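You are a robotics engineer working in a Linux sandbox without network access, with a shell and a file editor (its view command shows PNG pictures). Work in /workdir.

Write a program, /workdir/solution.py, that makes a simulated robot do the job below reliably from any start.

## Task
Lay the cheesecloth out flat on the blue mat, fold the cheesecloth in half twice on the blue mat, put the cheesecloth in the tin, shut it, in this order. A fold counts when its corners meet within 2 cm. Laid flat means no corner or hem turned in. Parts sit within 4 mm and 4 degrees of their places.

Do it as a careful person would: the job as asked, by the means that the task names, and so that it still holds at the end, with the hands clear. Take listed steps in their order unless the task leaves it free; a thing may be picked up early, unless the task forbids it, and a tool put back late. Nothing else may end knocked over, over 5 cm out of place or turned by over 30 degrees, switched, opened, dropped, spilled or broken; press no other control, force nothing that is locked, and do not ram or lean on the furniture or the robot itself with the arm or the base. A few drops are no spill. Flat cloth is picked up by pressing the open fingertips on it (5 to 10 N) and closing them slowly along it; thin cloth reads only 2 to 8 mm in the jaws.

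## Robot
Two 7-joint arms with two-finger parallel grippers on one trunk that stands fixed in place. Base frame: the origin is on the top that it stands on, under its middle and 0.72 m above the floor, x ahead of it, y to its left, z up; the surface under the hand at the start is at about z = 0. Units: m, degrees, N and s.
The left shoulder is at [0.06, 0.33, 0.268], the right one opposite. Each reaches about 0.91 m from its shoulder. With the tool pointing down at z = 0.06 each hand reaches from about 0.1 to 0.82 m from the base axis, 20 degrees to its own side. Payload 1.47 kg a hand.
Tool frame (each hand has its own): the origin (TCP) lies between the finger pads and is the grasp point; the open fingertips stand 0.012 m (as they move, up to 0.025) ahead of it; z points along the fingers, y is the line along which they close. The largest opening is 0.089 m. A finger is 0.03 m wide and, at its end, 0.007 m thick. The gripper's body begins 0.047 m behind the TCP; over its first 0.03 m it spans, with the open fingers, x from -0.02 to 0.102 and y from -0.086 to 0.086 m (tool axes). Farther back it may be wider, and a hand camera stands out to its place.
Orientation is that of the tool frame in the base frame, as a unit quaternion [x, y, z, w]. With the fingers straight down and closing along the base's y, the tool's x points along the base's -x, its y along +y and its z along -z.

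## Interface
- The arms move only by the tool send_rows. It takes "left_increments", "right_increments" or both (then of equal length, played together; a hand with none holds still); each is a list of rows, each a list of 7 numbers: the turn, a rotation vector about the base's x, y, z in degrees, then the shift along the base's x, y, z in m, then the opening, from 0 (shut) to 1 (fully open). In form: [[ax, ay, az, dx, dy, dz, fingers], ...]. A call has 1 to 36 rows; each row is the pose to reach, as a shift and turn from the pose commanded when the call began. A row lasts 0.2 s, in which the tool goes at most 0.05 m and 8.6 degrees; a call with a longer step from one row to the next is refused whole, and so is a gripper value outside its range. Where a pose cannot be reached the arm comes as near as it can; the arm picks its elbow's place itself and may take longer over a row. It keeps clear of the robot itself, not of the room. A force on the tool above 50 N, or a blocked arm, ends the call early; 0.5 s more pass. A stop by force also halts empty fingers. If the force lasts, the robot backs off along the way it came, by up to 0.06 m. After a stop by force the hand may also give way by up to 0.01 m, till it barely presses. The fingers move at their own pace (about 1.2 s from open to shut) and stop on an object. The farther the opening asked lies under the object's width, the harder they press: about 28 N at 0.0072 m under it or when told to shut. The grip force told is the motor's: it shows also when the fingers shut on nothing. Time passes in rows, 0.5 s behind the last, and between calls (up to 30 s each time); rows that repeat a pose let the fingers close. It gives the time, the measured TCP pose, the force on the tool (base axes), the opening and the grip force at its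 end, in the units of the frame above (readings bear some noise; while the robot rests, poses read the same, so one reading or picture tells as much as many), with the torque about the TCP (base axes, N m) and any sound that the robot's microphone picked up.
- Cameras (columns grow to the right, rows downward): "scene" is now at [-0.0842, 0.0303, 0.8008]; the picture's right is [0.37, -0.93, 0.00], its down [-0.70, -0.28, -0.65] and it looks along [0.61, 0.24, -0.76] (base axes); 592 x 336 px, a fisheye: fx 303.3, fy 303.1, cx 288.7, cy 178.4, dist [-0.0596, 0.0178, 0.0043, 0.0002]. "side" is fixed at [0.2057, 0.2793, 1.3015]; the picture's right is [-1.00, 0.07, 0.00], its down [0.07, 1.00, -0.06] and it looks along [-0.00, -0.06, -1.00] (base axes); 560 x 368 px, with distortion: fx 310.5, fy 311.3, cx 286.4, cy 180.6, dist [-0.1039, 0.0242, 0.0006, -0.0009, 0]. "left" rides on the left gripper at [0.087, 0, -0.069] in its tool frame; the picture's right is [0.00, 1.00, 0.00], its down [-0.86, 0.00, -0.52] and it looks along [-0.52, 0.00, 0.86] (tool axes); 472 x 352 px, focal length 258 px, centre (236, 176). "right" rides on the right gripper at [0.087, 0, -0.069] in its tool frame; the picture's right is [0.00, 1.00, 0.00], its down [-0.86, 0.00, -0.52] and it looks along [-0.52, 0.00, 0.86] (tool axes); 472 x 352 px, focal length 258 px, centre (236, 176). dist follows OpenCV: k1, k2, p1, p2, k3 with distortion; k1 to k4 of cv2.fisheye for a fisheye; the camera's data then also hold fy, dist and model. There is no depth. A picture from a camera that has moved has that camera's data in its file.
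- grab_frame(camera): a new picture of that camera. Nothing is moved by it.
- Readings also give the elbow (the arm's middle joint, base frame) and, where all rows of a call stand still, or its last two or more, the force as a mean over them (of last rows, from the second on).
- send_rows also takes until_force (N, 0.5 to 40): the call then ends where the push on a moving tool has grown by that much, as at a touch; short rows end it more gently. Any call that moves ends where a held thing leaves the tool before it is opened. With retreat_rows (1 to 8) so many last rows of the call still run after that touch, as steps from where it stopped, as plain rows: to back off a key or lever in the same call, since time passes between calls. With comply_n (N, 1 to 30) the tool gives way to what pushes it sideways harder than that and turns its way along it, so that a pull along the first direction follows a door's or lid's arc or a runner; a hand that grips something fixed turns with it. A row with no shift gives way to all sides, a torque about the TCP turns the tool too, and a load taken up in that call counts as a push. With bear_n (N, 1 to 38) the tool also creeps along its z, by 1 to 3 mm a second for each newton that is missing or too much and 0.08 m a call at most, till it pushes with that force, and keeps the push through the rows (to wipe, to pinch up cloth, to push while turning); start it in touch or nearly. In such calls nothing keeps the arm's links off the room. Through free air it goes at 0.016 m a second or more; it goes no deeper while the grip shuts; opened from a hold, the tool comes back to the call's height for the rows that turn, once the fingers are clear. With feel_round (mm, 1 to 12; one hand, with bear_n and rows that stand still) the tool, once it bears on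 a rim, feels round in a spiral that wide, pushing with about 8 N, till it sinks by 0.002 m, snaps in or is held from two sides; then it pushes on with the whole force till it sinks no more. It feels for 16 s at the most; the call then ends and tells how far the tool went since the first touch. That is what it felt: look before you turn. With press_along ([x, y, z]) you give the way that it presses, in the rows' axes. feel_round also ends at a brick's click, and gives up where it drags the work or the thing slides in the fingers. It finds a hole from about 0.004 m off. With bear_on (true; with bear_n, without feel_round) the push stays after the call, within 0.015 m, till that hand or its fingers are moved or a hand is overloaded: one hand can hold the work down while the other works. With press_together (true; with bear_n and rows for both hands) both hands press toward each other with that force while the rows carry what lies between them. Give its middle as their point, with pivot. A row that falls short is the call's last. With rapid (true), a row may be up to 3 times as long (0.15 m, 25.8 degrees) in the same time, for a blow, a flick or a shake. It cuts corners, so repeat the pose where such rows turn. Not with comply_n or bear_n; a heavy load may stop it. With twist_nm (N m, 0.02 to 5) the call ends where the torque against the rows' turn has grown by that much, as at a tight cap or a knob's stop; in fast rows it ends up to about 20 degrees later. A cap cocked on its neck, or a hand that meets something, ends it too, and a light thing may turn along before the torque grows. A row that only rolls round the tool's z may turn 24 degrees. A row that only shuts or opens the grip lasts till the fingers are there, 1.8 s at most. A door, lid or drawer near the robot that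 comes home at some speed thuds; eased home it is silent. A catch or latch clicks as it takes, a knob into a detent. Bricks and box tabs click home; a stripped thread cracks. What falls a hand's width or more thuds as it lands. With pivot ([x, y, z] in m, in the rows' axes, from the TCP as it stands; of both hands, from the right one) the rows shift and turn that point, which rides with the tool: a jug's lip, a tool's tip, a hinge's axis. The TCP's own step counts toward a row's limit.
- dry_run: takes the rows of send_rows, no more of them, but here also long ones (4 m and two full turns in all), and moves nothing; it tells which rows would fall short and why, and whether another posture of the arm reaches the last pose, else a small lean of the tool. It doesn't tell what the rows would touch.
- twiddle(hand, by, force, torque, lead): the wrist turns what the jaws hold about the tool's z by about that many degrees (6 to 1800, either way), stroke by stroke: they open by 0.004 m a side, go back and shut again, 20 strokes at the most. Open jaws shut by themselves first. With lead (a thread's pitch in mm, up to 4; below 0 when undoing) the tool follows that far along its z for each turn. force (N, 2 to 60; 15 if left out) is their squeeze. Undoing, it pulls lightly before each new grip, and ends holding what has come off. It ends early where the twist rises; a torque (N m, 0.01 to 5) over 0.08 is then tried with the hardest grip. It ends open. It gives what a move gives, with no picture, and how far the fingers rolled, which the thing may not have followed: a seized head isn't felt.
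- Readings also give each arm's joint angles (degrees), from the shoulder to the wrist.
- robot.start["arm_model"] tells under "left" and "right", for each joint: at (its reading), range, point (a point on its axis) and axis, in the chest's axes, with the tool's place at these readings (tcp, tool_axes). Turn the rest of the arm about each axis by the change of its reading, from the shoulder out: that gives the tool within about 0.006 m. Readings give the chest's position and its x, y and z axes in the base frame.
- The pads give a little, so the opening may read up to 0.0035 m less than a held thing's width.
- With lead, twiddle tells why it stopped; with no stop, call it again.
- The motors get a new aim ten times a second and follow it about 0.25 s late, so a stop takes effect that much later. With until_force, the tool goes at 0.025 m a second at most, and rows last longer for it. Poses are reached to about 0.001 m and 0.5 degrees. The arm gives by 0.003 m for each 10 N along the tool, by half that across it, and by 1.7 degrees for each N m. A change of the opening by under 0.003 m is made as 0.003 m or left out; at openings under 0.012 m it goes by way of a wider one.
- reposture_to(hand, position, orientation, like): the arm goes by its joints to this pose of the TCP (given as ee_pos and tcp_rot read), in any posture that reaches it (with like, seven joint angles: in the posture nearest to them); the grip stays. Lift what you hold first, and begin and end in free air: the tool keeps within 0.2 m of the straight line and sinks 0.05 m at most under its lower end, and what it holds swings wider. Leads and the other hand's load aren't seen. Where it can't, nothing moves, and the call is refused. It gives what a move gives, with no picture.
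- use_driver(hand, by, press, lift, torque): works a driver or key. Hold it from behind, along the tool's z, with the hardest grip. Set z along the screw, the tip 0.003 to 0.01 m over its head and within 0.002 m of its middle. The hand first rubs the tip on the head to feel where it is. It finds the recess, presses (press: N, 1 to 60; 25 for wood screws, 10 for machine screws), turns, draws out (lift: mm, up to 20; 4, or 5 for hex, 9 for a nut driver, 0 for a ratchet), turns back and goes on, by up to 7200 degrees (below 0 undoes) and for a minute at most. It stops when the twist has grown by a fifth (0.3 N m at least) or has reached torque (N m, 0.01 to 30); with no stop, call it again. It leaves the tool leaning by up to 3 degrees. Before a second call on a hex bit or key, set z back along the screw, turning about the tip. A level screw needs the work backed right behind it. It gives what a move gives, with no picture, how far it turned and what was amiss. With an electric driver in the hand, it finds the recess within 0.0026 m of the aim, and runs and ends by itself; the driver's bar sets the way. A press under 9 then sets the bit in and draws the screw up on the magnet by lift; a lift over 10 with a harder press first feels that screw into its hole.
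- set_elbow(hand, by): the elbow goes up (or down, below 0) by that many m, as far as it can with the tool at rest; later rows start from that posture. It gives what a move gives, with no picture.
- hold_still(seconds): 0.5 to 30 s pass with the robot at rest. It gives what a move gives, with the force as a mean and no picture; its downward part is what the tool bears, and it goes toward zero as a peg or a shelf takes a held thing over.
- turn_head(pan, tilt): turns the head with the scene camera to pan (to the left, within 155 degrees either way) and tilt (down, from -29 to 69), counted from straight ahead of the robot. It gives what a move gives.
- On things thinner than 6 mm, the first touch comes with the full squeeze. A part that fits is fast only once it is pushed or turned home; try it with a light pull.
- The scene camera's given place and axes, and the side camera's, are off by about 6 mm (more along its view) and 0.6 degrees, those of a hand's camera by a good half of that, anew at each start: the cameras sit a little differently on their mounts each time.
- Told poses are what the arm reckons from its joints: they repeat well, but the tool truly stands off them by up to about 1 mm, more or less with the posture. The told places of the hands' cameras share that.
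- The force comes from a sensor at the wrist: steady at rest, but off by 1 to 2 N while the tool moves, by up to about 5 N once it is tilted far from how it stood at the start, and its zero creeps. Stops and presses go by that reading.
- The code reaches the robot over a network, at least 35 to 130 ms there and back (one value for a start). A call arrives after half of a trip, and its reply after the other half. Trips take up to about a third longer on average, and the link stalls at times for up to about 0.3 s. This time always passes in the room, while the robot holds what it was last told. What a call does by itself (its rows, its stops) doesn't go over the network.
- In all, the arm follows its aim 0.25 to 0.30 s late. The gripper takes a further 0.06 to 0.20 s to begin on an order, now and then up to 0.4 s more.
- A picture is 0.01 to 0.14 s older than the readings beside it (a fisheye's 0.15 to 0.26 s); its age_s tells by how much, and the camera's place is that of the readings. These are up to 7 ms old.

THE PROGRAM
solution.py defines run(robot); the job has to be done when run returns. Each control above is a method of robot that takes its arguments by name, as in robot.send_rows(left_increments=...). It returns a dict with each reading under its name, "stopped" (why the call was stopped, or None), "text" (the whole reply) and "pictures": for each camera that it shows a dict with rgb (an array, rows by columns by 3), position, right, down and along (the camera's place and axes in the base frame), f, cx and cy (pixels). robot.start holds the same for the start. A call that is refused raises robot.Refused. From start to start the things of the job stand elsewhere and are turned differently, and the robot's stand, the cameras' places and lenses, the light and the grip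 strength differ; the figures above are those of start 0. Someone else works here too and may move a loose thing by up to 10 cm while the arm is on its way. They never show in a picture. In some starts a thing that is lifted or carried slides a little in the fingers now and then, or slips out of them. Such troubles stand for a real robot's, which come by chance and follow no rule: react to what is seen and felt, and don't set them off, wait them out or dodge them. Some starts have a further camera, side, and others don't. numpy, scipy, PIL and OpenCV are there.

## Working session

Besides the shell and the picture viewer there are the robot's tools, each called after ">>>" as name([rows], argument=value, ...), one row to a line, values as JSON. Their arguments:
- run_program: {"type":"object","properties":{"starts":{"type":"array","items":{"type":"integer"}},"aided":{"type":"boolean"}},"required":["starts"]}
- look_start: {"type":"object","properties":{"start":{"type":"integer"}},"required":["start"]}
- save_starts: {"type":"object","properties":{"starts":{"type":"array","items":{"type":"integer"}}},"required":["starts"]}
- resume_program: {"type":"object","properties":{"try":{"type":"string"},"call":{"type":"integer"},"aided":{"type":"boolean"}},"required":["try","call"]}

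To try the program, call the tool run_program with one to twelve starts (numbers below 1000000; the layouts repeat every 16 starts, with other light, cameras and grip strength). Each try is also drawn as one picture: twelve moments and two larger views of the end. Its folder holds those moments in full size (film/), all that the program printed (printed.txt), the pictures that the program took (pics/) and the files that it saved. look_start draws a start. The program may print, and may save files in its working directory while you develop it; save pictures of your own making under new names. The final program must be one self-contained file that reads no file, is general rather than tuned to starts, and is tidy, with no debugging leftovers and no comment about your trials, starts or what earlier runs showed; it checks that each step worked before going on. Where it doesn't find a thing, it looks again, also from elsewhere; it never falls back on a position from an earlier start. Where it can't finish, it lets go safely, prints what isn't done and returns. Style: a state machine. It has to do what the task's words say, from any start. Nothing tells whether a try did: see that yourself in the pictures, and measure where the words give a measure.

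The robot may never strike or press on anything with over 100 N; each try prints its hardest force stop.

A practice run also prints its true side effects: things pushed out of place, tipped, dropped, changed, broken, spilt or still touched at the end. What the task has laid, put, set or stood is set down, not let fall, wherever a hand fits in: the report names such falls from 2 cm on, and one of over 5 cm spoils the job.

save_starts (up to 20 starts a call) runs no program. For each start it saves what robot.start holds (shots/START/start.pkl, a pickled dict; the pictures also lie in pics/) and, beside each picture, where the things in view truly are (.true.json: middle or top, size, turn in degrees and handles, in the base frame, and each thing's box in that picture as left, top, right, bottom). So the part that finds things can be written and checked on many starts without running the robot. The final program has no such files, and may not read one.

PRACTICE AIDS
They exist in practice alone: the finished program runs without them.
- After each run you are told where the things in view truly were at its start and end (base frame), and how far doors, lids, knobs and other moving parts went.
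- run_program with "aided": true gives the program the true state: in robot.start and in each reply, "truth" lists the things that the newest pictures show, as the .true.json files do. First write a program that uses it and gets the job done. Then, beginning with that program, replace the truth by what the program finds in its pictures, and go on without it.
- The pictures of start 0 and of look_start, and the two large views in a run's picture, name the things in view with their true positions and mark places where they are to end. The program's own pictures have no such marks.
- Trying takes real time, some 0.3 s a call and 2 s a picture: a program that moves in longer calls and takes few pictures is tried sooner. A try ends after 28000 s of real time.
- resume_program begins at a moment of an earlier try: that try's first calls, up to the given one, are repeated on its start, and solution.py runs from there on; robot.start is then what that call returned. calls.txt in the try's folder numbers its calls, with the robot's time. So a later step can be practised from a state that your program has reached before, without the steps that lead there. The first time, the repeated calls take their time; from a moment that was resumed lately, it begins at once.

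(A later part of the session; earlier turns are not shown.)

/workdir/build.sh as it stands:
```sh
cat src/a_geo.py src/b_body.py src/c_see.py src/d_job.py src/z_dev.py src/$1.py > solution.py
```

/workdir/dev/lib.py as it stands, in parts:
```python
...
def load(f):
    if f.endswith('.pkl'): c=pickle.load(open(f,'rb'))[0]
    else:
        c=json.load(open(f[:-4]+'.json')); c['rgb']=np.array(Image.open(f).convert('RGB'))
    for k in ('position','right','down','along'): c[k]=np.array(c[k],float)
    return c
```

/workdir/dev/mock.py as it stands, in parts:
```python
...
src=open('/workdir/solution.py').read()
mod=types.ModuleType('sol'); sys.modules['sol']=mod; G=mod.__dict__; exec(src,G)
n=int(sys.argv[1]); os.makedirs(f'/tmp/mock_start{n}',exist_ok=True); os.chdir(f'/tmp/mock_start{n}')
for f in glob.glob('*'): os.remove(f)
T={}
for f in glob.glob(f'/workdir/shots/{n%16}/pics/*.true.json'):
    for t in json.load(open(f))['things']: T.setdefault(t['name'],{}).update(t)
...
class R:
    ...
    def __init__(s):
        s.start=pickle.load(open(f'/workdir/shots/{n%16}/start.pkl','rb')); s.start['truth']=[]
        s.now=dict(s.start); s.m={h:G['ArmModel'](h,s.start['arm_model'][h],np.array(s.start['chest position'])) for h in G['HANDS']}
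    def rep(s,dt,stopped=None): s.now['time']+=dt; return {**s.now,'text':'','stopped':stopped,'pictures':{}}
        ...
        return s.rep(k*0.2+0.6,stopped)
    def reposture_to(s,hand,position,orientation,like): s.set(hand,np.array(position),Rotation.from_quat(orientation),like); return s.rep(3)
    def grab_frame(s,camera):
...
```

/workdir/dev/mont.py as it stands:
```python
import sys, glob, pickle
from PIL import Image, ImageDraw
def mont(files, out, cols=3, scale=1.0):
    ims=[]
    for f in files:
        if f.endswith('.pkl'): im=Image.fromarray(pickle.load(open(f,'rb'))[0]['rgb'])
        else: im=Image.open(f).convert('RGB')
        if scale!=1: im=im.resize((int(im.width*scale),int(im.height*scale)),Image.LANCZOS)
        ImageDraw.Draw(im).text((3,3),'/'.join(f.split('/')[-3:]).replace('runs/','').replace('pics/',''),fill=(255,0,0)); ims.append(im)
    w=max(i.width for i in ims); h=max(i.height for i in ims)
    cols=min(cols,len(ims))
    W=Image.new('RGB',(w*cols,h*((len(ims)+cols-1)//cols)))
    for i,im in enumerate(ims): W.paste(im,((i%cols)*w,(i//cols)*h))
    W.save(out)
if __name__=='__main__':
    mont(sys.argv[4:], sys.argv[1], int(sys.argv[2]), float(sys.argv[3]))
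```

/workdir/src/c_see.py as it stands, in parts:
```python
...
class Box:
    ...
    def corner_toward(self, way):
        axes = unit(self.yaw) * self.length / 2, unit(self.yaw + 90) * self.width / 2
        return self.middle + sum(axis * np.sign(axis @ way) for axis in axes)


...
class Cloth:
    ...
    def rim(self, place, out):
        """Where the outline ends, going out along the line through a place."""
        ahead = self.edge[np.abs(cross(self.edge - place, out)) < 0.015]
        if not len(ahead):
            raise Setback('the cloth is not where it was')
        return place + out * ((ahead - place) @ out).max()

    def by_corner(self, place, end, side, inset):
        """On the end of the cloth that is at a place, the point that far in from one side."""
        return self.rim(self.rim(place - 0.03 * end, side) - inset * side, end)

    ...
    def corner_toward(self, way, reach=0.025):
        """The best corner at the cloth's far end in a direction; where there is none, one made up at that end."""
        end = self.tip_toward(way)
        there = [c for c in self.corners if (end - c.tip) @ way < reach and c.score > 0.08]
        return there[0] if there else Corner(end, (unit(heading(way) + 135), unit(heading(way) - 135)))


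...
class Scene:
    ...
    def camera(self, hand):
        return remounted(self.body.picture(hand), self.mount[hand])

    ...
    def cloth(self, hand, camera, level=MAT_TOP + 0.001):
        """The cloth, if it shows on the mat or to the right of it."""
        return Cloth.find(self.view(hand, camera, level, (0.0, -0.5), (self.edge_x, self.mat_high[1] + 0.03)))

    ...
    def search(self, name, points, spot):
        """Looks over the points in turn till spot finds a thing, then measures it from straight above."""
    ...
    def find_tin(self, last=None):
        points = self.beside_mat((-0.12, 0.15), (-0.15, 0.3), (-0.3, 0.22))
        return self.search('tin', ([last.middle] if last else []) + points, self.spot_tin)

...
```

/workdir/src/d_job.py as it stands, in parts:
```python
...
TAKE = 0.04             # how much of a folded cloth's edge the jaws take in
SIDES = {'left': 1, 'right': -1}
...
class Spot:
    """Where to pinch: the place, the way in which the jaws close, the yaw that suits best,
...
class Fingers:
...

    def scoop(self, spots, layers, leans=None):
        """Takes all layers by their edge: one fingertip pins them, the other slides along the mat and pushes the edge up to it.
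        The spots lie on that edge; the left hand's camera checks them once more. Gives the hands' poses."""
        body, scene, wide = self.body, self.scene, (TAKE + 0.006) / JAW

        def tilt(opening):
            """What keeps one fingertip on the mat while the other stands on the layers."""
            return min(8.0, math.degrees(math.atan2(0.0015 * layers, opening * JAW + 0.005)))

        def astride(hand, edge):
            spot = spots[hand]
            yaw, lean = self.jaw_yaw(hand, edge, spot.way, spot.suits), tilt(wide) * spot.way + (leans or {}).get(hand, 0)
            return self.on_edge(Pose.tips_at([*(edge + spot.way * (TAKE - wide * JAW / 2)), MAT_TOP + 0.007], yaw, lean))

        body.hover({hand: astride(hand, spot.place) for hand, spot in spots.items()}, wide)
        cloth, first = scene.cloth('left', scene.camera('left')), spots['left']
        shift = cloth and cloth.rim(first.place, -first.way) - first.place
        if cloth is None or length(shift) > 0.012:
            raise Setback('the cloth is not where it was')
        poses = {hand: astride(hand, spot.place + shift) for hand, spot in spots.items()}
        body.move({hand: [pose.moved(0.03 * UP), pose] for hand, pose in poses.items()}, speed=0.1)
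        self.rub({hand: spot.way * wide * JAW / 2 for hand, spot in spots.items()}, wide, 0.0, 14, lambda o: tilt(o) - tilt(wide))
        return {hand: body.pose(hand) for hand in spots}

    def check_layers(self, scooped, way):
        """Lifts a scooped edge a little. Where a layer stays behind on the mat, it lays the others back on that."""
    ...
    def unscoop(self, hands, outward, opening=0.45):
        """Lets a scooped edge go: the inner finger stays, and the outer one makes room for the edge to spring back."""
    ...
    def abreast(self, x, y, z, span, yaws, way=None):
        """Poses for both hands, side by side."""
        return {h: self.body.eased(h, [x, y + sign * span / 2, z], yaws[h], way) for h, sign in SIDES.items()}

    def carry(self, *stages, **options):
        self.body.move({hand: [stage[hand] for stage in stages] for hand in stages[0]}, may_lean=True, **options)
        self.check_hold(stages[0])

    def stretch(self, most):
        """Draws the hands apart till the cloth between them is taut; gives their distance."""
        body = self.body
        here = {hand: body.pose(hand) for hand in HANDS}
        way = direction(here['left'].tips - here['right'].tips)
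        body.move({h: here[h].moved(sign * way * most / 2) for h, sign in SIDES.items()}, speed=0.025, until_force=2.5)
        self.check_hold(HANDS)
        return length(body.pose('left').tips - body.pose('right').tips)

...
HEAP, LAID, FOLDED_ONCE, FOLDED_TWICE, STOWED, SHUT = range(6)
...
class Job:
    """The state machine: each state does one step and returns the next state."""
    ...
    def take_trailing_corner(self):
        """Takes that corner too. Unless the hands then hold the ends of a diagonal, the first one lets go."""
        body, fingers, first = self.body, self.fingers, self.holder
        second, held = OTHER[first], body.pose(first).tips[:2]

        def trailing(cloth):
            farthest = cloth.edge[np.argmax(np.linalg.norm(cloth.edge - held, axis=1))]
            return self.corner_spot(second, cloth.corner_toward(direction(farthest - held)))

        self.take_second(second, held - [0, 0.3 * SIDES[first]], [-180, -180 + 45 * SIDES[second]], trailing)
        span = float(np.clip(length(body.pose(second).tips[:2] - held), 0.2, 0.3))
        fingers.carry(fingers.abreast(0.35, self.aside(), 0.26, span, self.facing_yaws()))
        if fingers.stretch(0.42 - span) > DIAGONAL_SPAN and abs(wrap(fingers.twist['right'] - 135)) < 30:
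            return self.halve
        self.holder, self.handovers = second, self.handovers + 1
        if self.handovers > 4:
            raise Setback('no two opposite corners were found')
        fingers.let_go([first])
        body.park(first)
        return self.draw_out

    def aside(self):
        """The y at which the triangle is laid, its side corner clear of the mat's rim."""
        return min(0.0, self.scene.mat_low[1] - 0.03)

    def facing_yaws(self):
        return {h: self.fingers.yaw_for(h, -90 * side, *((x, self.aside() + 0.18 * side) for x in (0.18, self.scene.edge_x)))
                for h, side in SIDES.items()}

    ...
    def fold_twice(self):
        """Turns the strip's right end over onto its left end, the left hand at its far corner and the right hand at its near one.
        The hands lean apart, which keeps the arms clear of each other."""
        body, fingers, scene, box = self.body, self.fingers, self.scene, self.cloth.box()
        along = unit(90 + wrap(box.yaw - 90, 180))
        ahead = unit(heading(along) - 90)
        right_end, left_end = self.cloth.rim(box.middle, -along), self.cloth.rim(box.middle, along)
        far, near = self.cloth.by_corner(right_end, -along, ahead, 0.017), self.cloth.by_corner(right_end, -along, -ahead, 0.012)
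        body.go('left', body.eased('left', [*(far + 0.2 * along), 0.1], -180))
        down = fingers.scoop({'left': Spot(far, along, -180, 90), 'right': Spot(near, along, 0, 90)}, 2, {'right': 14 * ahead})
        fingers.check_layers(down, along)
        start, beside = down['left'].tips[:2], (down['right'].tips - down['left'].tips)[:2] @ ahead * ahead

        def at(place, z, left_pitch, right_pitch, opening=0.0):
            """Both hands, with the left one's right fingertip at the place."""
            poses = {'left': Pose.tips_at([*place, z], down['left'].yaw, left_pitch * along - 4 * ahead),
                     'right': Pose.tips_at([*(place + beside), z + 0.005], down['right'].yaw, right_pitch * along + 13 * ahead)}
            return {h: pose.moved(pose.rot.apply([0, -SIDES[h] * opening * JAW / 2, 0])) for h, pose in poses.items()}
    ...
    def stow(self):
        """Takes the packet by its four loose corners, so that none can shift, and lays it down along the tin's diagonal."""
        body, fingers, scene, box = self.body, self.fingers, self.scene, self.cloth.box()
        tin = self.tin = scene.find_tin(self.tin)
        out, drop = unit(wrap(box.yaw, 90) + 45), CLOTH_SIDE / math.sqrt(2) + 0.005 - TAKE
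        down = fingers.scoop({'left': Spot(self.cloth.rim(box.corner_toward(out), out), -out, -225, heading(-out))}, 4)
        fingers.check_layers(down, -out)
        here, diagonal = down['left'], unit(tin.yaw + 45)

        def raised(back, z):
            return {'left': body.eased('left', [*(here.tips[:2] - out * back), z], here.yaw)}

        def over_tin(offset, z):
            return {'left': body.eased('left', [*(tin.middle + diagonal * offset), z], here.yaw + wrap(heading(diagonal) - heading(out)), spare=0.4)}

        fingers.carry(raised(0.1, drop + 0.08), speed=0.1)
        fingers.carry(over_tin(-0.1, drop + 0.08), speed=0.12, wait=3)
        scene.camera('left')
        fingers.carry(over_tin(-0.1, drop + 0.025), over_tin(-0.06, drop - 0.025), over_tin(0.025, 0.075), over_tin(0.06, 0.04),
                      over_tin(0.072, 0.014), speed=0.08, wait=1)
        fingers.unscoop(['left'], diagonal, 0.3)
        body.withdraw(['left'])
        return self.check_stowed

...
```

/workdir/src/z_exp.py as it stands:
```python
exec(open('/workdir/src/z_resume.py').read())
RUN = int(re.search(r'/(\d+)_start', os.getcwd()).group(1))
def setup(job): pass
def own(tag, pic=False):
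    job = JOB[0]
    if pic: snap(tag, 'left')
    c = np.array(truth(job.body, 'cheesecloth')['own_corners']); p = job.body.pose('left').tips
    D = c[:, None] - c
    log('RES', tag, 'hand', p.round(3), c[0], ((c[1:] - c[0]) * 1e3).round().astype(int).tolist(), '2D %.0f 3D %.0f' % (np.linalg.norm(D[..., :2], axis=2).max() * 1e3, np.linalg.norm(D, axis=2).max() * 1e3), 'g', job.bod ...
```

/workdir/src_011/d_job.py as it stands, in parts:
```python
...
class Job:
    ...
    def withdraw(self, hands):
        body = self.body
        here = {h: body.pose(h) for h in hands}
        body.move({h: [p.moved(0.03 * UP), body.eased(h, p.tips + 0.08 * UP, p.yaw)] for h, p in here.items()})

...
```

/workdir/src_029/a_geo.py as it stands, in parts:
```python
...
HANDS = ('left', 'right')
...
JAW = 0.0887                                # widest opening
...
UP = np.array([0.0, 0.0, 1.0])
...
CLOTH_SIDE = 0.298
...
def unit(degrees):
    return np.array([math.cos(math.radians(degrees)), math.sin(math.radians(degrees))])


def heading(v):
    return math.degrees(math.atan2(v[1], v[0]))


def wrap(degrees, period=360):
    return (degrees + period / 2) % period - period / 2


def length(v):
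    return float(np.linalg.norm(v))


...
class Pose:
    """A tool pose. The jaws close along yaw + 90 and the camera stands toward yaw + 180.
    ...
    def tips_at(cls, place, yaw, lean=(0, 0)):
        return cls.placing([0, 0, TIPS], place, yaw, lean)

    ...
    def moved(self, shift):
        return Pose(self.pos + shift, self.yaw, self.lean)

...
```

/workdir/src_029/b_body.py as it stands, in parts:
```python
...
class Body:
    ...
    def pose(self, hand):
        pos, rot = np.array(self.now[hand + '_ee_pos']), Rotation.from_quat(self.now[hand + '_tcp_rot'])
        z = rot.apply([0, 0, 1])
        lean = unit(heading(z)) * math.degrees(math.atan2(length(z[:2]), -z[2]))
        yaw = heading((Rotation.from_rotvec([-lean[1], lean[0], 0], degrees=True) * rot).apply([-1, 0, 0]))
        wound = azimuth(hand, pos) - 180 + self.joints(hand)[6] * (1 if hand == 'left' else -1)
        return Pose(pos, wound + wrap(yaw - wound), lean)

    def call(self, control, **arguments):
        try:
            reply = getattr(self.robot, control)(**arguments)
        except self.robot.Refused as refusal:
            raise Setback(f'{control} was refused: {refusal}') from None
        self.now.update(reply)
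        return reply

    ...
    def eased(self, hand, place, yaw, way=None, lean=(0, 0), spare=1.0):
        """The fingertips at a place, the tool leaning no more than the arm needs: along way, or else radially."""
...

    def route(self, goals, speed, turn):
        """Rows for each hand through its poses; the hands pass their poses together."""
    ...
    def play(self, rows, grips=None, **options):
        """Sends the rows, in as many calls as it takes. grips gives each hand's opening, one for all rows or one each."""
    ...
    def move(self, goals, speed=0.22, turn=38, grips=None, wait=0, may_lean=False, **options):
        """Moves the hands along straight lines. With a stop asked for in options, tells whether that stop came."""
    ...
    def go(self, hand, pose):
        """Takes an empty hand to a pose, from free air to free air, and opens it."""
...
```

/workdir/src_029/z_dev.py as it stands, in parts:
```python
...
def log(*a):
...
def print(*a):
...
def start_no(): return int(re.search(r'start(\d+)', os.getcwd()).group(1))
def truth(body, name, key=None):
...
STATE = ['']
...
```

```bash
cd /workdir; sed -n '/== take_heap/,$p' runs/030_start150/log.txt | cut -c1-175 | grep -v "^     C(" | head -70; grep -n "take_trailing\|pinch" runs/030_start150/moves.txt | sed -n 4,14p | cut -c1-260; cd dev; python3 mont.py /tmp/m1.png 3 1.0 ../runs/030_start150/p0{09,10,11,12,13,14,15}*.pkl ../runs/030_start144/p02[89]*.pkl
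```

```text
35.8 == take_heap (stage 0; call 23)
     pinch {'right': 0.0029}
50.8 == draw_out (stage 0; call 28)
59.0 == take_trailing_corner (stage 0; call 30)
62.0 pic 11 take_trailing_corner own [[0.371, -0.108, 0.001], [0.29, 0.045, 0.004], [0.418, -0.121, 0.001], [0.374, -0.292, 0.011]] open 0.45 top 0.041
     B([ 0.3921 -0.0972] yaw 107.3 0.3321 x 0.1687 top 0.0000) fill 0.594 sight 0.77 sides [0.109 0.33  0.006 0.29 ]
     pinch {'left': 0.0024}
PRINT take_trailing_corner: the right arm cannot go straight to [ 0.35 -0.24  0.28]
76.8 == recover (stage 0; call 37)
82.8 == assess (stage 0; call 40)
88.7 pic 12 assess own [[0.361, -0.064, 0.001], [0.36, 0.149, 0.004], [0.374, 0.009, 0.005], [0.383, -0.195, 0.001]] open 0.38 top 0.044
     B([ 0.3968 -0.0255] yaw 98.6 0.3720 x 0.1287 top 0.0000) fill 0.732 sight 1.00 sides [0.027 0.37  0.131 0.281]
88.7 == take_heap (stage 0; call 44)
     pinch {'right': 0.0072}
98.1 == draw_out (stage 0; call 49)
106.0 == take_trailing_corner (stage 0; call 51)
109.1 pic 13 take_trailing_corner own [[0.448, -0.159, 0.001], [0.252, 0.04, 0.012], [0.404, -0.024, 0.001], [0.37, -0.257, 0.013]] open 0.47 top 0.035
     B([ 0.3787 -0.1025] yaw 111.7 0.3611 x 0.1801 top 0.0000) fill 0.555 sight 0.75 sides [0.201 0.352 0.099 0.194]
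     pinch {'left': 0.0036}
     span 0.335
127.5 == draw_out (stage 0; call 62)
134.7 == take_trailing_corner (stage 0; call 64)
137.0 pic 14 take_trailing_corner own [[0.417, 0.079, 0.004], [0.391, 0.334, 0.029], [0.404, 0.269, 0.004], [0.403, -0.007, 0.004]] open 0.47 top 0.045
     B([0.3895 0.144 ] yaw 76.8 0.2872 x 0.1500 top 0.0000) fill 0.870 sight 0.82 sides [0.137 0.235 0.141 0.283]
     pinch {'right': 0.0024}
     span 0.329
162.7 == draw_out (stage 0; call 76)
170.3 == take_trailing_corner (stage 0; call 78)
173.4 pic 15 take_trailing_corner own [[0.404, -0.134, 0.001], [0.312, 0.047, 0.013], [0.408, -0.04, 0.002], [0.367, -0.284, 0.002]] open 0.4 top 0.038
     B([ 0.3905 -0.1082] yaw 98.6 0.3304 x 0.1752 top 0.0000) fill 0.524 sight 0.77 sides [0.19  0.331 0.003 0.257]
     pinch {'left': 0.0019}
     span 0.360
189.6 == halve (stage 0; call 87)
198.5 == take_side_corner (stage 0; call 91)
203.3 pic 16 take_side_corner own [[0.353, -0.079, 0.007], [0.536, 0.135, 0.008], [0.382, -0.017, 0.001], [0.512, -0.212, 0.002]] open 0.48 top 0.033
     B([ 0.489  -0.0035] yaw 48.2 0.2954 x 0.1412 top 0.0000) fill 0.713 sight 0.55 sides [0.014 0.292 0.113 0.308]
     room 0.047
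     room 0.048
     pinch {'left': 0.0029}
218.2 == lay (stage 0; call 99)
     room 0.029
     span 0.181
PRINT lay: the hands do not hold the ends of one hem
222.3 == give_up (stage 0; call 101)
     room 0.045
     room 0.049
PRINT Not done: lay the cloth out flat, fold it once, fold it again, put it in the tin, shut the tin
PRINT ['give_up'] 690
27:49.8 +8.2 send_rows rub<pinch<take_heap | r [ 0.4872 -0.2333  0.001 ] -84 [ 0. -0.] g2.9 J[-3, 16, 15, 136, -9, 28, -76] F[1.1, -0.7, 6.7]
28:50.8 +1.0 send_rows move<pinch<take_heap | r [ 0.4814 -0.2329  0.0274] -84 [-0.  0.] g2.9 J[-4, 11, 17, 136, -5, 33, -79] F[0.2, -0.2, 0.1]
31:62.0 +3.0 reposture_to reposture<go<look<see_cloth<take_second<take_trailing_corner | l [0.3636 0.0031 0.186 ] -135 [11. 11.] g88.8 J[49, -2, 6, 122, -17, 63, 108] F[0.1, 0.3, -0.2]
32:62.0 +0.0 grab_frame picture<camera<look<see_cloth<take_second<take_trailing_corner
33:64.1 +2.1 send_rows move<hover<pinch<take_second | l [0.3476 0.0315 0.0575] -93 [0. 0.] g40.3 J[44, 4, 2, 139, 0, 37, 133] F[-0.1, 0.1, 0.1]
34:65.4 +1.3 send_rows move<pinch<take_second<take_trailing_corner | l [0.3472 0.0314 0.0066] -93 [0. 0.] g40.3 J[50, 12, -4, 141, 1, 28, 132] F[-0.1, 0.2, 0.1]
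35:73.5 +8.1 send_rows rub<pinch<take_second<take_trailing_corner | l [0.3487 0.03   0.0048] -94 [ 0. -0.] g4.3 J[50, 12, -4, 140, 2, 27, 131] F[-1.6, -0.5, 6.9]
36:74.9 +1.4 send_rows move<pinch<take_second<take_trailing_corner | l [0.3464 0.033  0.0274] -93 [-0.  0.] g2.4 J[50, 8, -4, 141, 1, 32, 132] F[0.0, -0.2, 0.1]
37:76.8 +1.9 send_rows move<carry<take_trailing_corner | l [0.3502 0.1206 0.2601] -133 [-0.  0.] g2.4 J[48, -24, -11, 130, -4, 74, 87] F[0.3, 0.3, -0.3] | r [ 0.3495 -0.1796  0.26  ] -134 [0. 0.] g2.9 J[7, -32, 17, 135, 9, 75, -28] F[-0.5, 0.2, 0.1]
45:90.4 +1.7 reposture_to reposture<hover<pinch<take_heap | r [ 0.3757 -0.1803  0.0965] -146 [-0.  0.] g88.8 J[24, -14, 1, 150, 0, 43, -9] F[0.2, 0.1, 0.2]
46:91.8 +1.4 send_rows move<hover<pinch<take_heap | r [ 0.3763 -0.1811  0.0579] -146 [-0. -0.] g39.6 J[24, -8, 1, 152, 0, 35, -9] F[0.3, 0.1, 0.5]
```

View /tmp/m1.png

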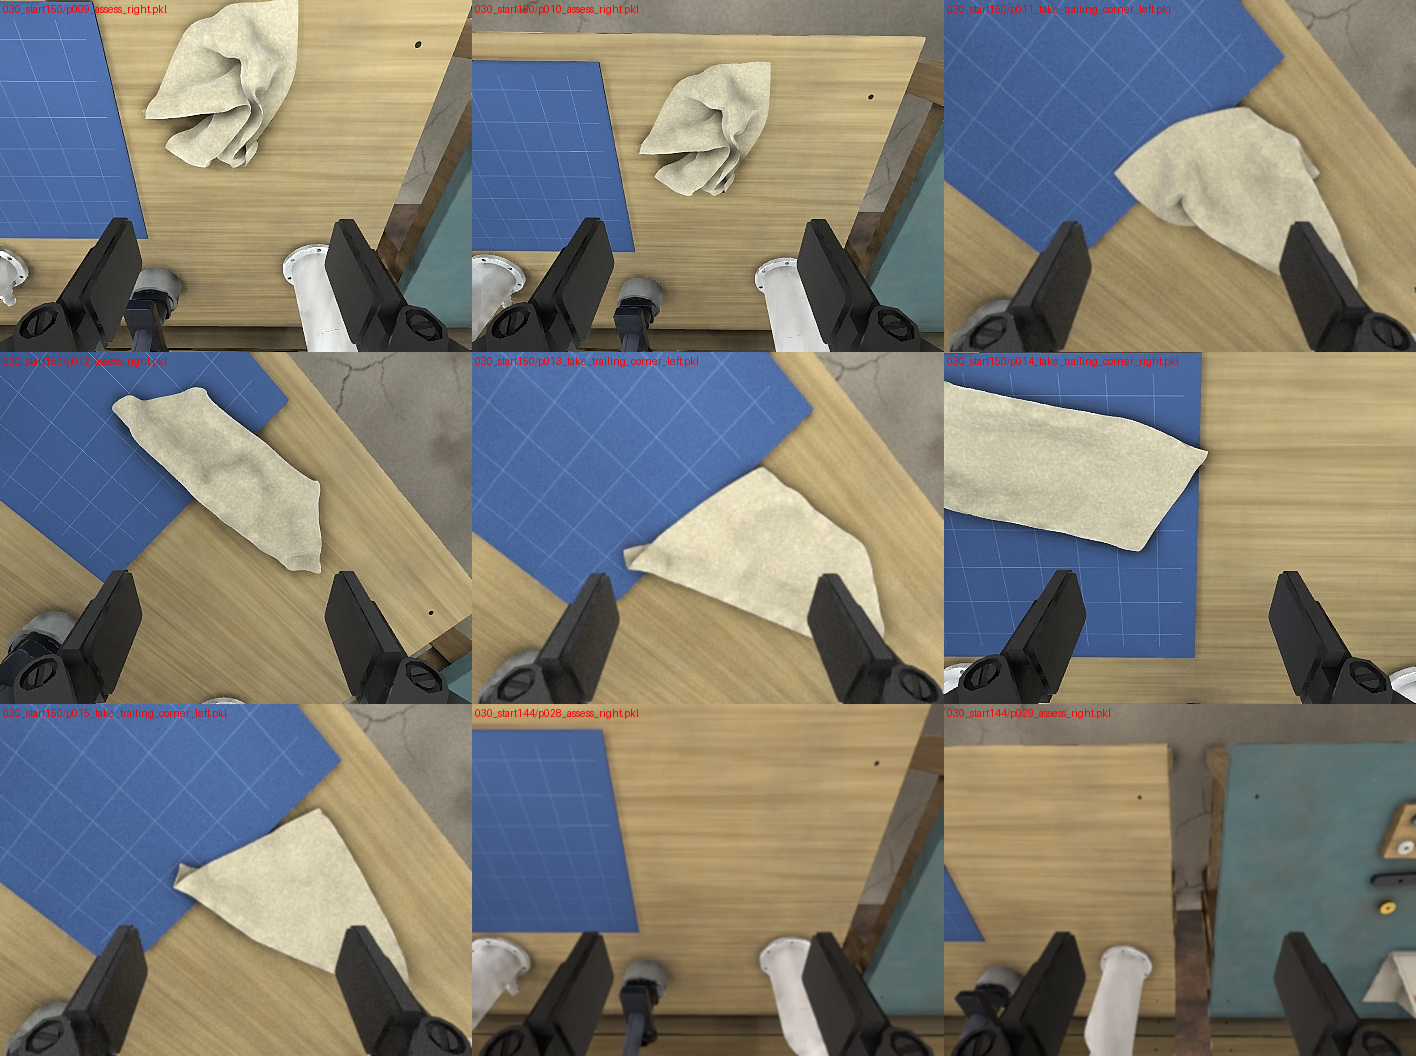

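```bash
cd /workdir; python3 - <<'E'
import re,glob,numpy as np,pickle
rows=[]
for d in sorted(glob.glob('runs/018_*')+glob.glob('runs/02[01]_*')+glob.glob('runs/030_*')):
    M=[l for l in open(d+'/moves.txt')]
    L=open(d+'/log.txt').readlines()
    for i,l in enumerate(L):
        m=re.match(r'([\d.]+) pic (\d+) take_trailing_corner own (\[\[.*\]\])',l)
        if not m: continue
        c=np.array(eval(m[3])); t=float(m[1])
        span=None;res=''
        for k in L[i+1:]:
            if ' pic ' in k and span is None: break
            if k.startswith('     span'):
                if span is None: span=float(k.split()[1])
                else: res+=' hem '+k.split()[1]; break
            if '== draw_out' in k or '== recover' in k: break
        if span is None: continue
        now=pickle.load(open(glob.glob(f'{d}/p{int(m[2]):03d}_*')[0],'rb'))[1]
        mv=next(x for x in M if float(x.split()[0])>t and 'move<pinch' in x)
        h=mv.split('| ')[1][0]; p=np.array([float(v) for v in re.search(r'\[([^\]]*)\]',mv.split('| ')[1])[1].split()])
        q=np.array(now[('right' if h=='l' else 'left')+'_ee_pos'])
        a=np.linalg.norm(c[:,:2]-q[:2],axis=1); b=np.linalg.norm(c[:,:2]-p[:2],axis=1)
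        rows.append((span,f"{d[5:]} pic {m[2]} {h} held {a.min()*1e3:.0f} new {b.min()*1e3:.0f} opp {(a.argmin()-b.argmin())%4} {res}"))
for s,r in sorted(rows): print(s,r)
E
```

```text
0.243 018_start111 pic 20 r held 149 new 20 opp 3 
0.245 018_start108 pic 20 r held 132 new 24 opp 3 
0.262 018_start101 pic 16 r held 68 new 115 opp 2 
0.263 018_start106 pic 20 r held 84 new 28 opp 2 
0.278 020_start116 pic 24 r held 91 new 33 opp 3 
0.282 030_start143 pic 20 r held 82 new 34 opp 3 
0.287 030_start143 pic 21 l held 17 new 41 opp 2 
0.294 018_start101 pic 20 l held 42 new 6 opp 3 
0.295 018_start111 pic 24 r held 38 new 44 opp 2 
0.317 030_start143 pic 23 l held 13 new 18 opp 2 
0.317 030_start143 pic 24 r held 19 new 35 opp 2 
0.322 020_start113 pic 11 r held 23 new 36 opp 2 
0.324 018_start111 pic 25 l held 16 new 24 opp 3 
0.324 020_start113 pic 10 l held 16 new 58 opp 2 
0.329 030_start150 pic 14 r held 17 new 27 opp 2 
0.331 018_start111 pic 26 r held 31 new 19 opp 2 
0.331 030_start143 pic 10 l held 66 new 59 opp 2 
0.333 021_start119 pic 11 r held 23 new 36 opp 2 
0.334 018_start111 pic 27 l held 15 new 58 opp 2 
0.334 021_start125 pic 10 l held 16 new 59 opp 2 
0.334 030_start143 pic 22 r held 76 new 35 opp 2 
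0.335 021_start119 pic 10 l held 12 new 45 opp 2 
0.335 030_start146 pic 10 l held 14 new 43 opp 2 
0.335 030_start150 pic 13 l held 24 new 29 opp 2 
0.337 030_start146 pic 11 r held 24 new 33 opp 2 
0.34 021_start125 pic 11 r held 33 new 32 opp 2  hem 0.187
0.341 018_start107 pic 10 l held 73 new 53 opp 2 
0.341 020_start116 pic 10 l held 13 new 32 opp 2  hem 0.213
0.341 020_start116 pic 25 l held 12 new 44 opp 2  hem 0.212
0.343 030_start142 pic 10 l held 14 new 61 opp 2  hem 0.213
0.345 018_start102 pic 11 l held 11 new 53 opp 2 
0.346 018_start111 pic 28 r held 16 new 24 opp 2  hem 0.198
0.349 018_start107 pic 21 r held 34 new 29 opp 2  hem 0.222
0.349 018_start108 pic 10 l held 14 new 55 opp 2  hem 0.212
0.35 018_start113 pic 12 l held 15 new 25 opp 2  hem 0.213
0.352 018_start108 pic 21 l held 10 new 61 opp 2  hem 0.227
0.352 030_start148 pic 10 l held 14 new 60 opp 2  hem 0.212
0.353 018_start101 pic 21 r held 14 new 26 opp 2  hem 0.213
0.353 018_start107 pic 11 r held 25 new 29 opp 2  hem 0.220
0.355 021_start118 pic 11 l held 13 new 61 opp 2  hem 0.213
0.358 018_start110 pic 11 l held 15 new 55 opp 2  hem 0.212
0.359 020_start113 pic 12 l held 12 new 59 opp 2  hem 0.213
0.359 021_start126 pic 10 l held 13 new 58 opp 2  hem 0.213
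0.36 020_start125 pic 10 l held 14 new 62 opp 2  hem 0.213
0.36 030_start146 pic 12 l held 10 new 61 opp 2  hem 0.212
0.36 030_start150 pic 15 l held 13 new 12 opp 2  hem 0.181
0.361 018_start101 pic 11 l held 15 new 61 opp 2  hem 0.214
0.361 018_start101 pic 28 r held 32 new 27 opp 2  hem 0.213
0.361 020_start118 pic 11 l held 14 new 59 opp 2  hem 0.213
0.361 020_start126 pic 10 l held 12 new 60 opp 2  hem 0.213
0.361 021_start119 pic 12 l held 12 new 62 opp 2  hem 0.212
0.361 030_start143 pic 11 r held 23 new 34 opp 2  hem 0.213
0.362 018_start106 pic 10 l held 14 new 58 opp 2  hem 0.212
0.362 018_start109 pic 10 l held 14 new 60 opp 2  hem 0.213
0.363 018_start102 pic 12 r held 23 new 29 opp 2  hem 0.212
0.363 020_start113 pic 18 r held 29 new 34 opp 2  hem 0.213
0.363 020_start114 pic 10 l held 13 new 55 opp 2  hem 0.212
0.363 021_start116 pic 10 l held 13 new 59 opp 2  hem 0.213
0.364 018_start111 pic 10 l held 20 new 59 opp 2  hem 0.213
0.364 030_start144 pic 10 l held 15 new 60 opp 2  hem 0.213
0.366 018_start112 pic 11 l held 12 new 26 opp 2  hem 0.212
0.367 018_start106 pic 21 l held 12 new 59 opp 2  hem 0.212
0.368 018_start107 pic 25 r held 29 new 13 opp 2  hem 0.222
0.368 018_start111 pic 38 r held 21 new 30 opp 2  hem 0.213
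0.372 021_start114 pic 10 l held 13 new 31 opp 2  hem 0.213
0.376 018_start104 pic 10 l held 15 new 26 opp 2  hem 0.213
0.384 018_start105 pic 10 l held 9 new 30 opp 2  hem 0.213
0.393 018_start111 pic 21 l held 15 new 27 opp 2  hem 0.240
```

```bash
cd /workdir; python3 - <<'E'
p='src/d_job.py'; s=open(p).read()
s=s.replace("return min(8.0, math.degrees(math.atan2(0.0015 * layers, opening * JAW + 0.005)))","return math.degrees(math.atan2(0.0011 * layers, max(opening * JAW, 0.008) + 0.005))")
s=s.replace("def scoop(self, spots, layers, leans=None):","def scoop(self, spots, layers, take, leans=None):")
s=s.replace("self.scene, (TAKE + 0.006) / JAW","self.scene, (take + 0.006) / JAW").replace("spot.way * (TAKE - wide * JAW / 2)","spot.way * (take - wide * JAW / 2)")
s=s.replace("Spot(near, along, 0, 90)}, 2, {","Spot(near, along, 0, 90)}, 2, TAKE, {").replace("heading(-out))}, 4)","heading(-out))}, 4, TAKE)")
s=s.replace("fingers.carry(fingers.abreast(0.35, self.aside(), 0.26, span, self.facing_yaws()))","fingers.carry(fingers.abreast(0.38, self.aside(), 0.26, span, self.facing_yaws()))")
s=s.replace("speed=0.025, until_force=2.5)","speed=0.025, may_lean=True, until_force=2.5)")
open(p,'w').write(s)
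p='src/c_see.py'; s=open(p).read()
s=s.replace("(0.0, -0.5), (self.edge_x,","(0.0, self.mat_low[1] - 0.42), (self.edge_x,")
open(p,'w').write(s)
E
cat > src/x11.py <<'E'
exec(open('/workdir/src/z_exp.py').read())
N = start_no()
def setup(job):
    job.MOST_SETBACKS = 3
    job.take_lid = lambda: None
    rec = job.recover
    def recover():
        return None if job.stage == HEAP and DONE else rec()
    job.recover = recover
DONE = []
def fold_twice(self):
    DONE.append(1); STATE[0] = 'fold_twice'; log(f"{self.body.now['time']:.1f} == fold_twice (stage 2; call {len(open('moves.txt').readlines())})")
    body, fingers, scene, box = self.body, self.fingers, self.scene, self.cloth.box()
    fast = N % 2; log('RES fold2 fast', fast); own('strip')
    along = unit(90 + wrap(box.yaw - 90, 180))
    ahead = unit(heading(along) - 90)
    right_end, left_end = self.cloth.rim(box.middle, -along), self.cloth.rim(box.middle, along)
    far, near = self.cloth.by_corner(right_end, -along, ahead, 0.017), self.cloth.by_corner(right_end, -along, -ahead, 0.012)
    target = self.cloth.by_corner(left_end, along, ahead, 0.017)
    body.go('left', body.eased('left', [*(far + 0.2 * along), 0.1], -180))
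    down = fingers.scoop({'left': Spot(far, along, -180, 90), 'right': Spot(near, along, 0, 90)}, 2, TAKE, {'right': 14 * ahead}); own('scooped')
    start, beside = down['left'].tips[:2], (down['right'].tips - down['left'].tips)[:2] @ ahead * ahead
    def at(place, z, left_pitch, right_pitch, opening=0.0):
        poses = {'left': Pose.tips_at([*place, z], down['left'].yaw, left_pitch * along - 4 * ahead),
                 'right': Pose.tips_at([*(place + beside), z + 0.005], down['right'].yaw, right_pitch * along + 13 * ahead)}
        return {h: pose.moved(pose.rot.apply([0, -SIDES[h] * opening * JAW / 2, 0])) for h, pose in poses.items()}
    self.cloth_at = target - 0.075 * along - 0.06 * ahead
    openings = np.array([0.15, 0.3, 0.45, 0.45])
    if fast:
        self.stage = FOLDED_TWICE
        landing = target - (TAKE + 0.001) * along
        st = [at(start + 0.015 * along, 0.035, 5, 8), at(start + 0.05 * along, 0.06, 0, 8), at((start + landing) / 2, 0.085, -8, 8), at(landing - 0.045 * along, 0.07, -10, 12), at(landing - 0.01 * along, 0.04, -6, 14), at(landing, 0.014, 0, 15)]
        rows = body.route({h: [s[h] for s in st] for h in HANDS}, 0.23, 38); n = len(rows['left'])
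        body.play({h: rows[h] + rows[h][-1:] + [at(landing, 0.014, 9 * o, 15 + 11 * o, o)[h] for o in openings] for h in HANDS}, dict.fromkeys(HANDS, np.r_[np.zeros(n + 1), openings]))
    else:
        fingers.check_layers(down, along); own('peek'); self.stage = FOLDED_TWICE
        fingers.carry(at((start + target - TAKE * along) / 2, 0.085, -10, 8), at(target - (TAKE + 0.05) * along, 0.07, -12, 12), speed=0.1)
        cloth = scene.cloth('left', scene.camera('left'))
        if cloth and length(cloth.by_corner(target, along, ahead, 0.017) - target) < 0.02:
            target = cloth.by_corner(target, along, ahead, 0.017)
        landing = target - (TAKE + 0.001) * along
        fingers.carry(at(landing - 0.01 * along, 0.04, -8, 14), at(landing, 0.014, 0, 15), speed=0.08, wait=1); own('land')
        body.play({h: [at(landing, 0.014, 9 * o, 15 + 11 * o, o)[h] for o in openings] for h in HANDS}, dict.fromkeys(HANDS, openings))
    own('open', True)
    body.move({'right': body.pose('right').moved(-0.02 * UP)}, speed=0.025, until_force=3); log('RES pin', body.pose('right').tips)
    body.move({'left': [at(p, 0.0095, 5, 0, 0.45)['left'] for p in (landing, target + 0.008 * along)]}, speed=0.04); own('swept')
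    press = at(target - 0.008 * along, 0.011, 5, 0, 0.45)['left']
    body.move({'left': [body.pose('left').moved(0.03 * UP), press.moved(0.03 * UP)]}); own('lifted', True)
    body.move({'left': press}, speed=0.08)
    body.call('send_rows', left_increments=[[0] * 6 + [0.45]] * 6, bear_n=8, bear_on=True)
    body.move({'right': [at(p, 0.011, 4, 22, 0.45)['right'] for p in (landing, target + 0.005 * along)]}, speed=0.04)
    body.call('hold_still', seconds=20)
    body.move({h: body.pose(h).moved(0.05 * UP) for h in HANDS}); own('pressed')
    body.move({'right': body.pose('right').moved([0, -0.25, 0.04])}, may_lean=True)
    return self.assess
def stow(self):
    STATE[0] = 'stow'; log(f"{self.body.now['time']:.1f} == stow (stage 3; call {len(open('moves.txt').readlines())})")
    body, fingers, scene, box = self.body, self.fingers, self.scene, self.cloth.box()
    tin = self.tin = scene.find_tin(self.tin)
    take = (0.03, 0.04, 0.035)[N % 3]; pitch = 25; log('RES stow', take)
    out, drop = unit(wrap(box.yaw, 90) + 45), CLOTH_SIDE / math.sqrt(2) + 0.005 - take
    down = fingers.scoop({'left': Spot(self.cloth.rim(box.corner_toward(out), out), -out, -225, heading(-out))}, 4, take); own('scooped')
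    fingers.check_layers(down, -out); own('peek')
    here, diagonal = down['left'], unit(tin.yaw + 45)
    def over_tin(offset, z):
        return {'left': body.eased('left', [*(tin.middle + diagonal * offset), z], here.yaw + wrap(heading(diagonal) - heading(out)), lean=-pitch * diagonal, spare=0.4)}
    fingers.carry({'left': body.eased('left', [*(here.tips[:2] - out * 0.1), drop + 0.08], here.yaw, lean=-pitch * out, spare=0.4)}, speed=0.1)
    fingers.carry(over_tin(-0.095, drop + 0.08), speed=0.12, wait=3); own('hang', True)
    body.call('hold_still', seconds=15)
    end = 0.095 - take
    fingers.carry(over_tin(-0.095, drop + 0.025), over_tin(-0.06, drop - 0.025), over_tin(end - 0.047, 0.075), over_tin(end - 0.012, 0.04), over_tin(end, 0.016), speed=0.08); own('land')
    fingers.unscoop(['left'], diagonal, 0.27)
    body.move({'left': body.pose('left').moved(0.05 * UP)}); own('freed', True)
    tips = np.array(truth(body, 'cheesecloth')['own_corners'])[:, :2].mean(0)
    press = Pose.tips_at([*(tips - 0.012 * diagonal), 0.014], body.pose('left').yaw)
    body.move({'left': press.moved(0.045 * UP)}, grips={'left': 0.0}, wait=2); body.move({'left': press}, speed=0.08)
    body.call('send_rows', left_increments=[[0] * 7] * 6, bear_n=8, bear_on=True)
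    body.call('hold_still', seconds=20)
    body.withdraw(['left']); own('pressed')
    return self.check_stowed
Job.fold_twice, Job.stow = fold_twice, stow
E
cat >> dev/mock.py <<'E'
E
python3 - <<'E'
p='/workdir/dev/mock.py'; s=open(p).read()
s=s.replace("s.start['truth']=[]","s.start['truth']=[{'name':'cheesecloth','own_corners':[[*(tin+0.07),0.01]]*4}]")
s=s.replace("    def reposture_to(s,","    def hold_still(s,seconds): return s.rep(seconds)\n    def reposture_to(s,")
s=s.replace("os.makedirs(f'/tmp/mock_start{n}',exist_ok=True); os.chdir(f'/tmp/mock_start{n}')","os.makedirs(f'/tmp/mock/000_start{n}',exist_ok=True); os.chdir(f'/tmp/mock/000_start{n}')")
s=s.replace("mod=types.ModuleType('sol'); sys.modules['sol']=mod; G=mod.__dict__; exec(src,G)\n","")
s=s.replace("for f in glob.glob('*'): os.remove(f)\n","for f in glob.glob('*'): os.remove(f)\nmod=types.ModuleType('sol'); sys.modules['sol']=mod; G=mod.__dict__; exec(src,G)\n")
open(p,'w').write(s)
E
sh build.sh x11; printf '%s\n' 0 1 2 4 13 5 | xargs -P2 -I{} sh -c 'python3 dev/mock.py {} 2>&1 | tail -4 | sed "s/^/{}: /"'
```

```text
1: ['check_stowed'] 25
0: ['check_stowed'] 29
2: ['check_stowed'] 21
4: ['check_stowed'] 27
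13: ['check_stowed'] 29
5: ['check_stowed'] 22
```

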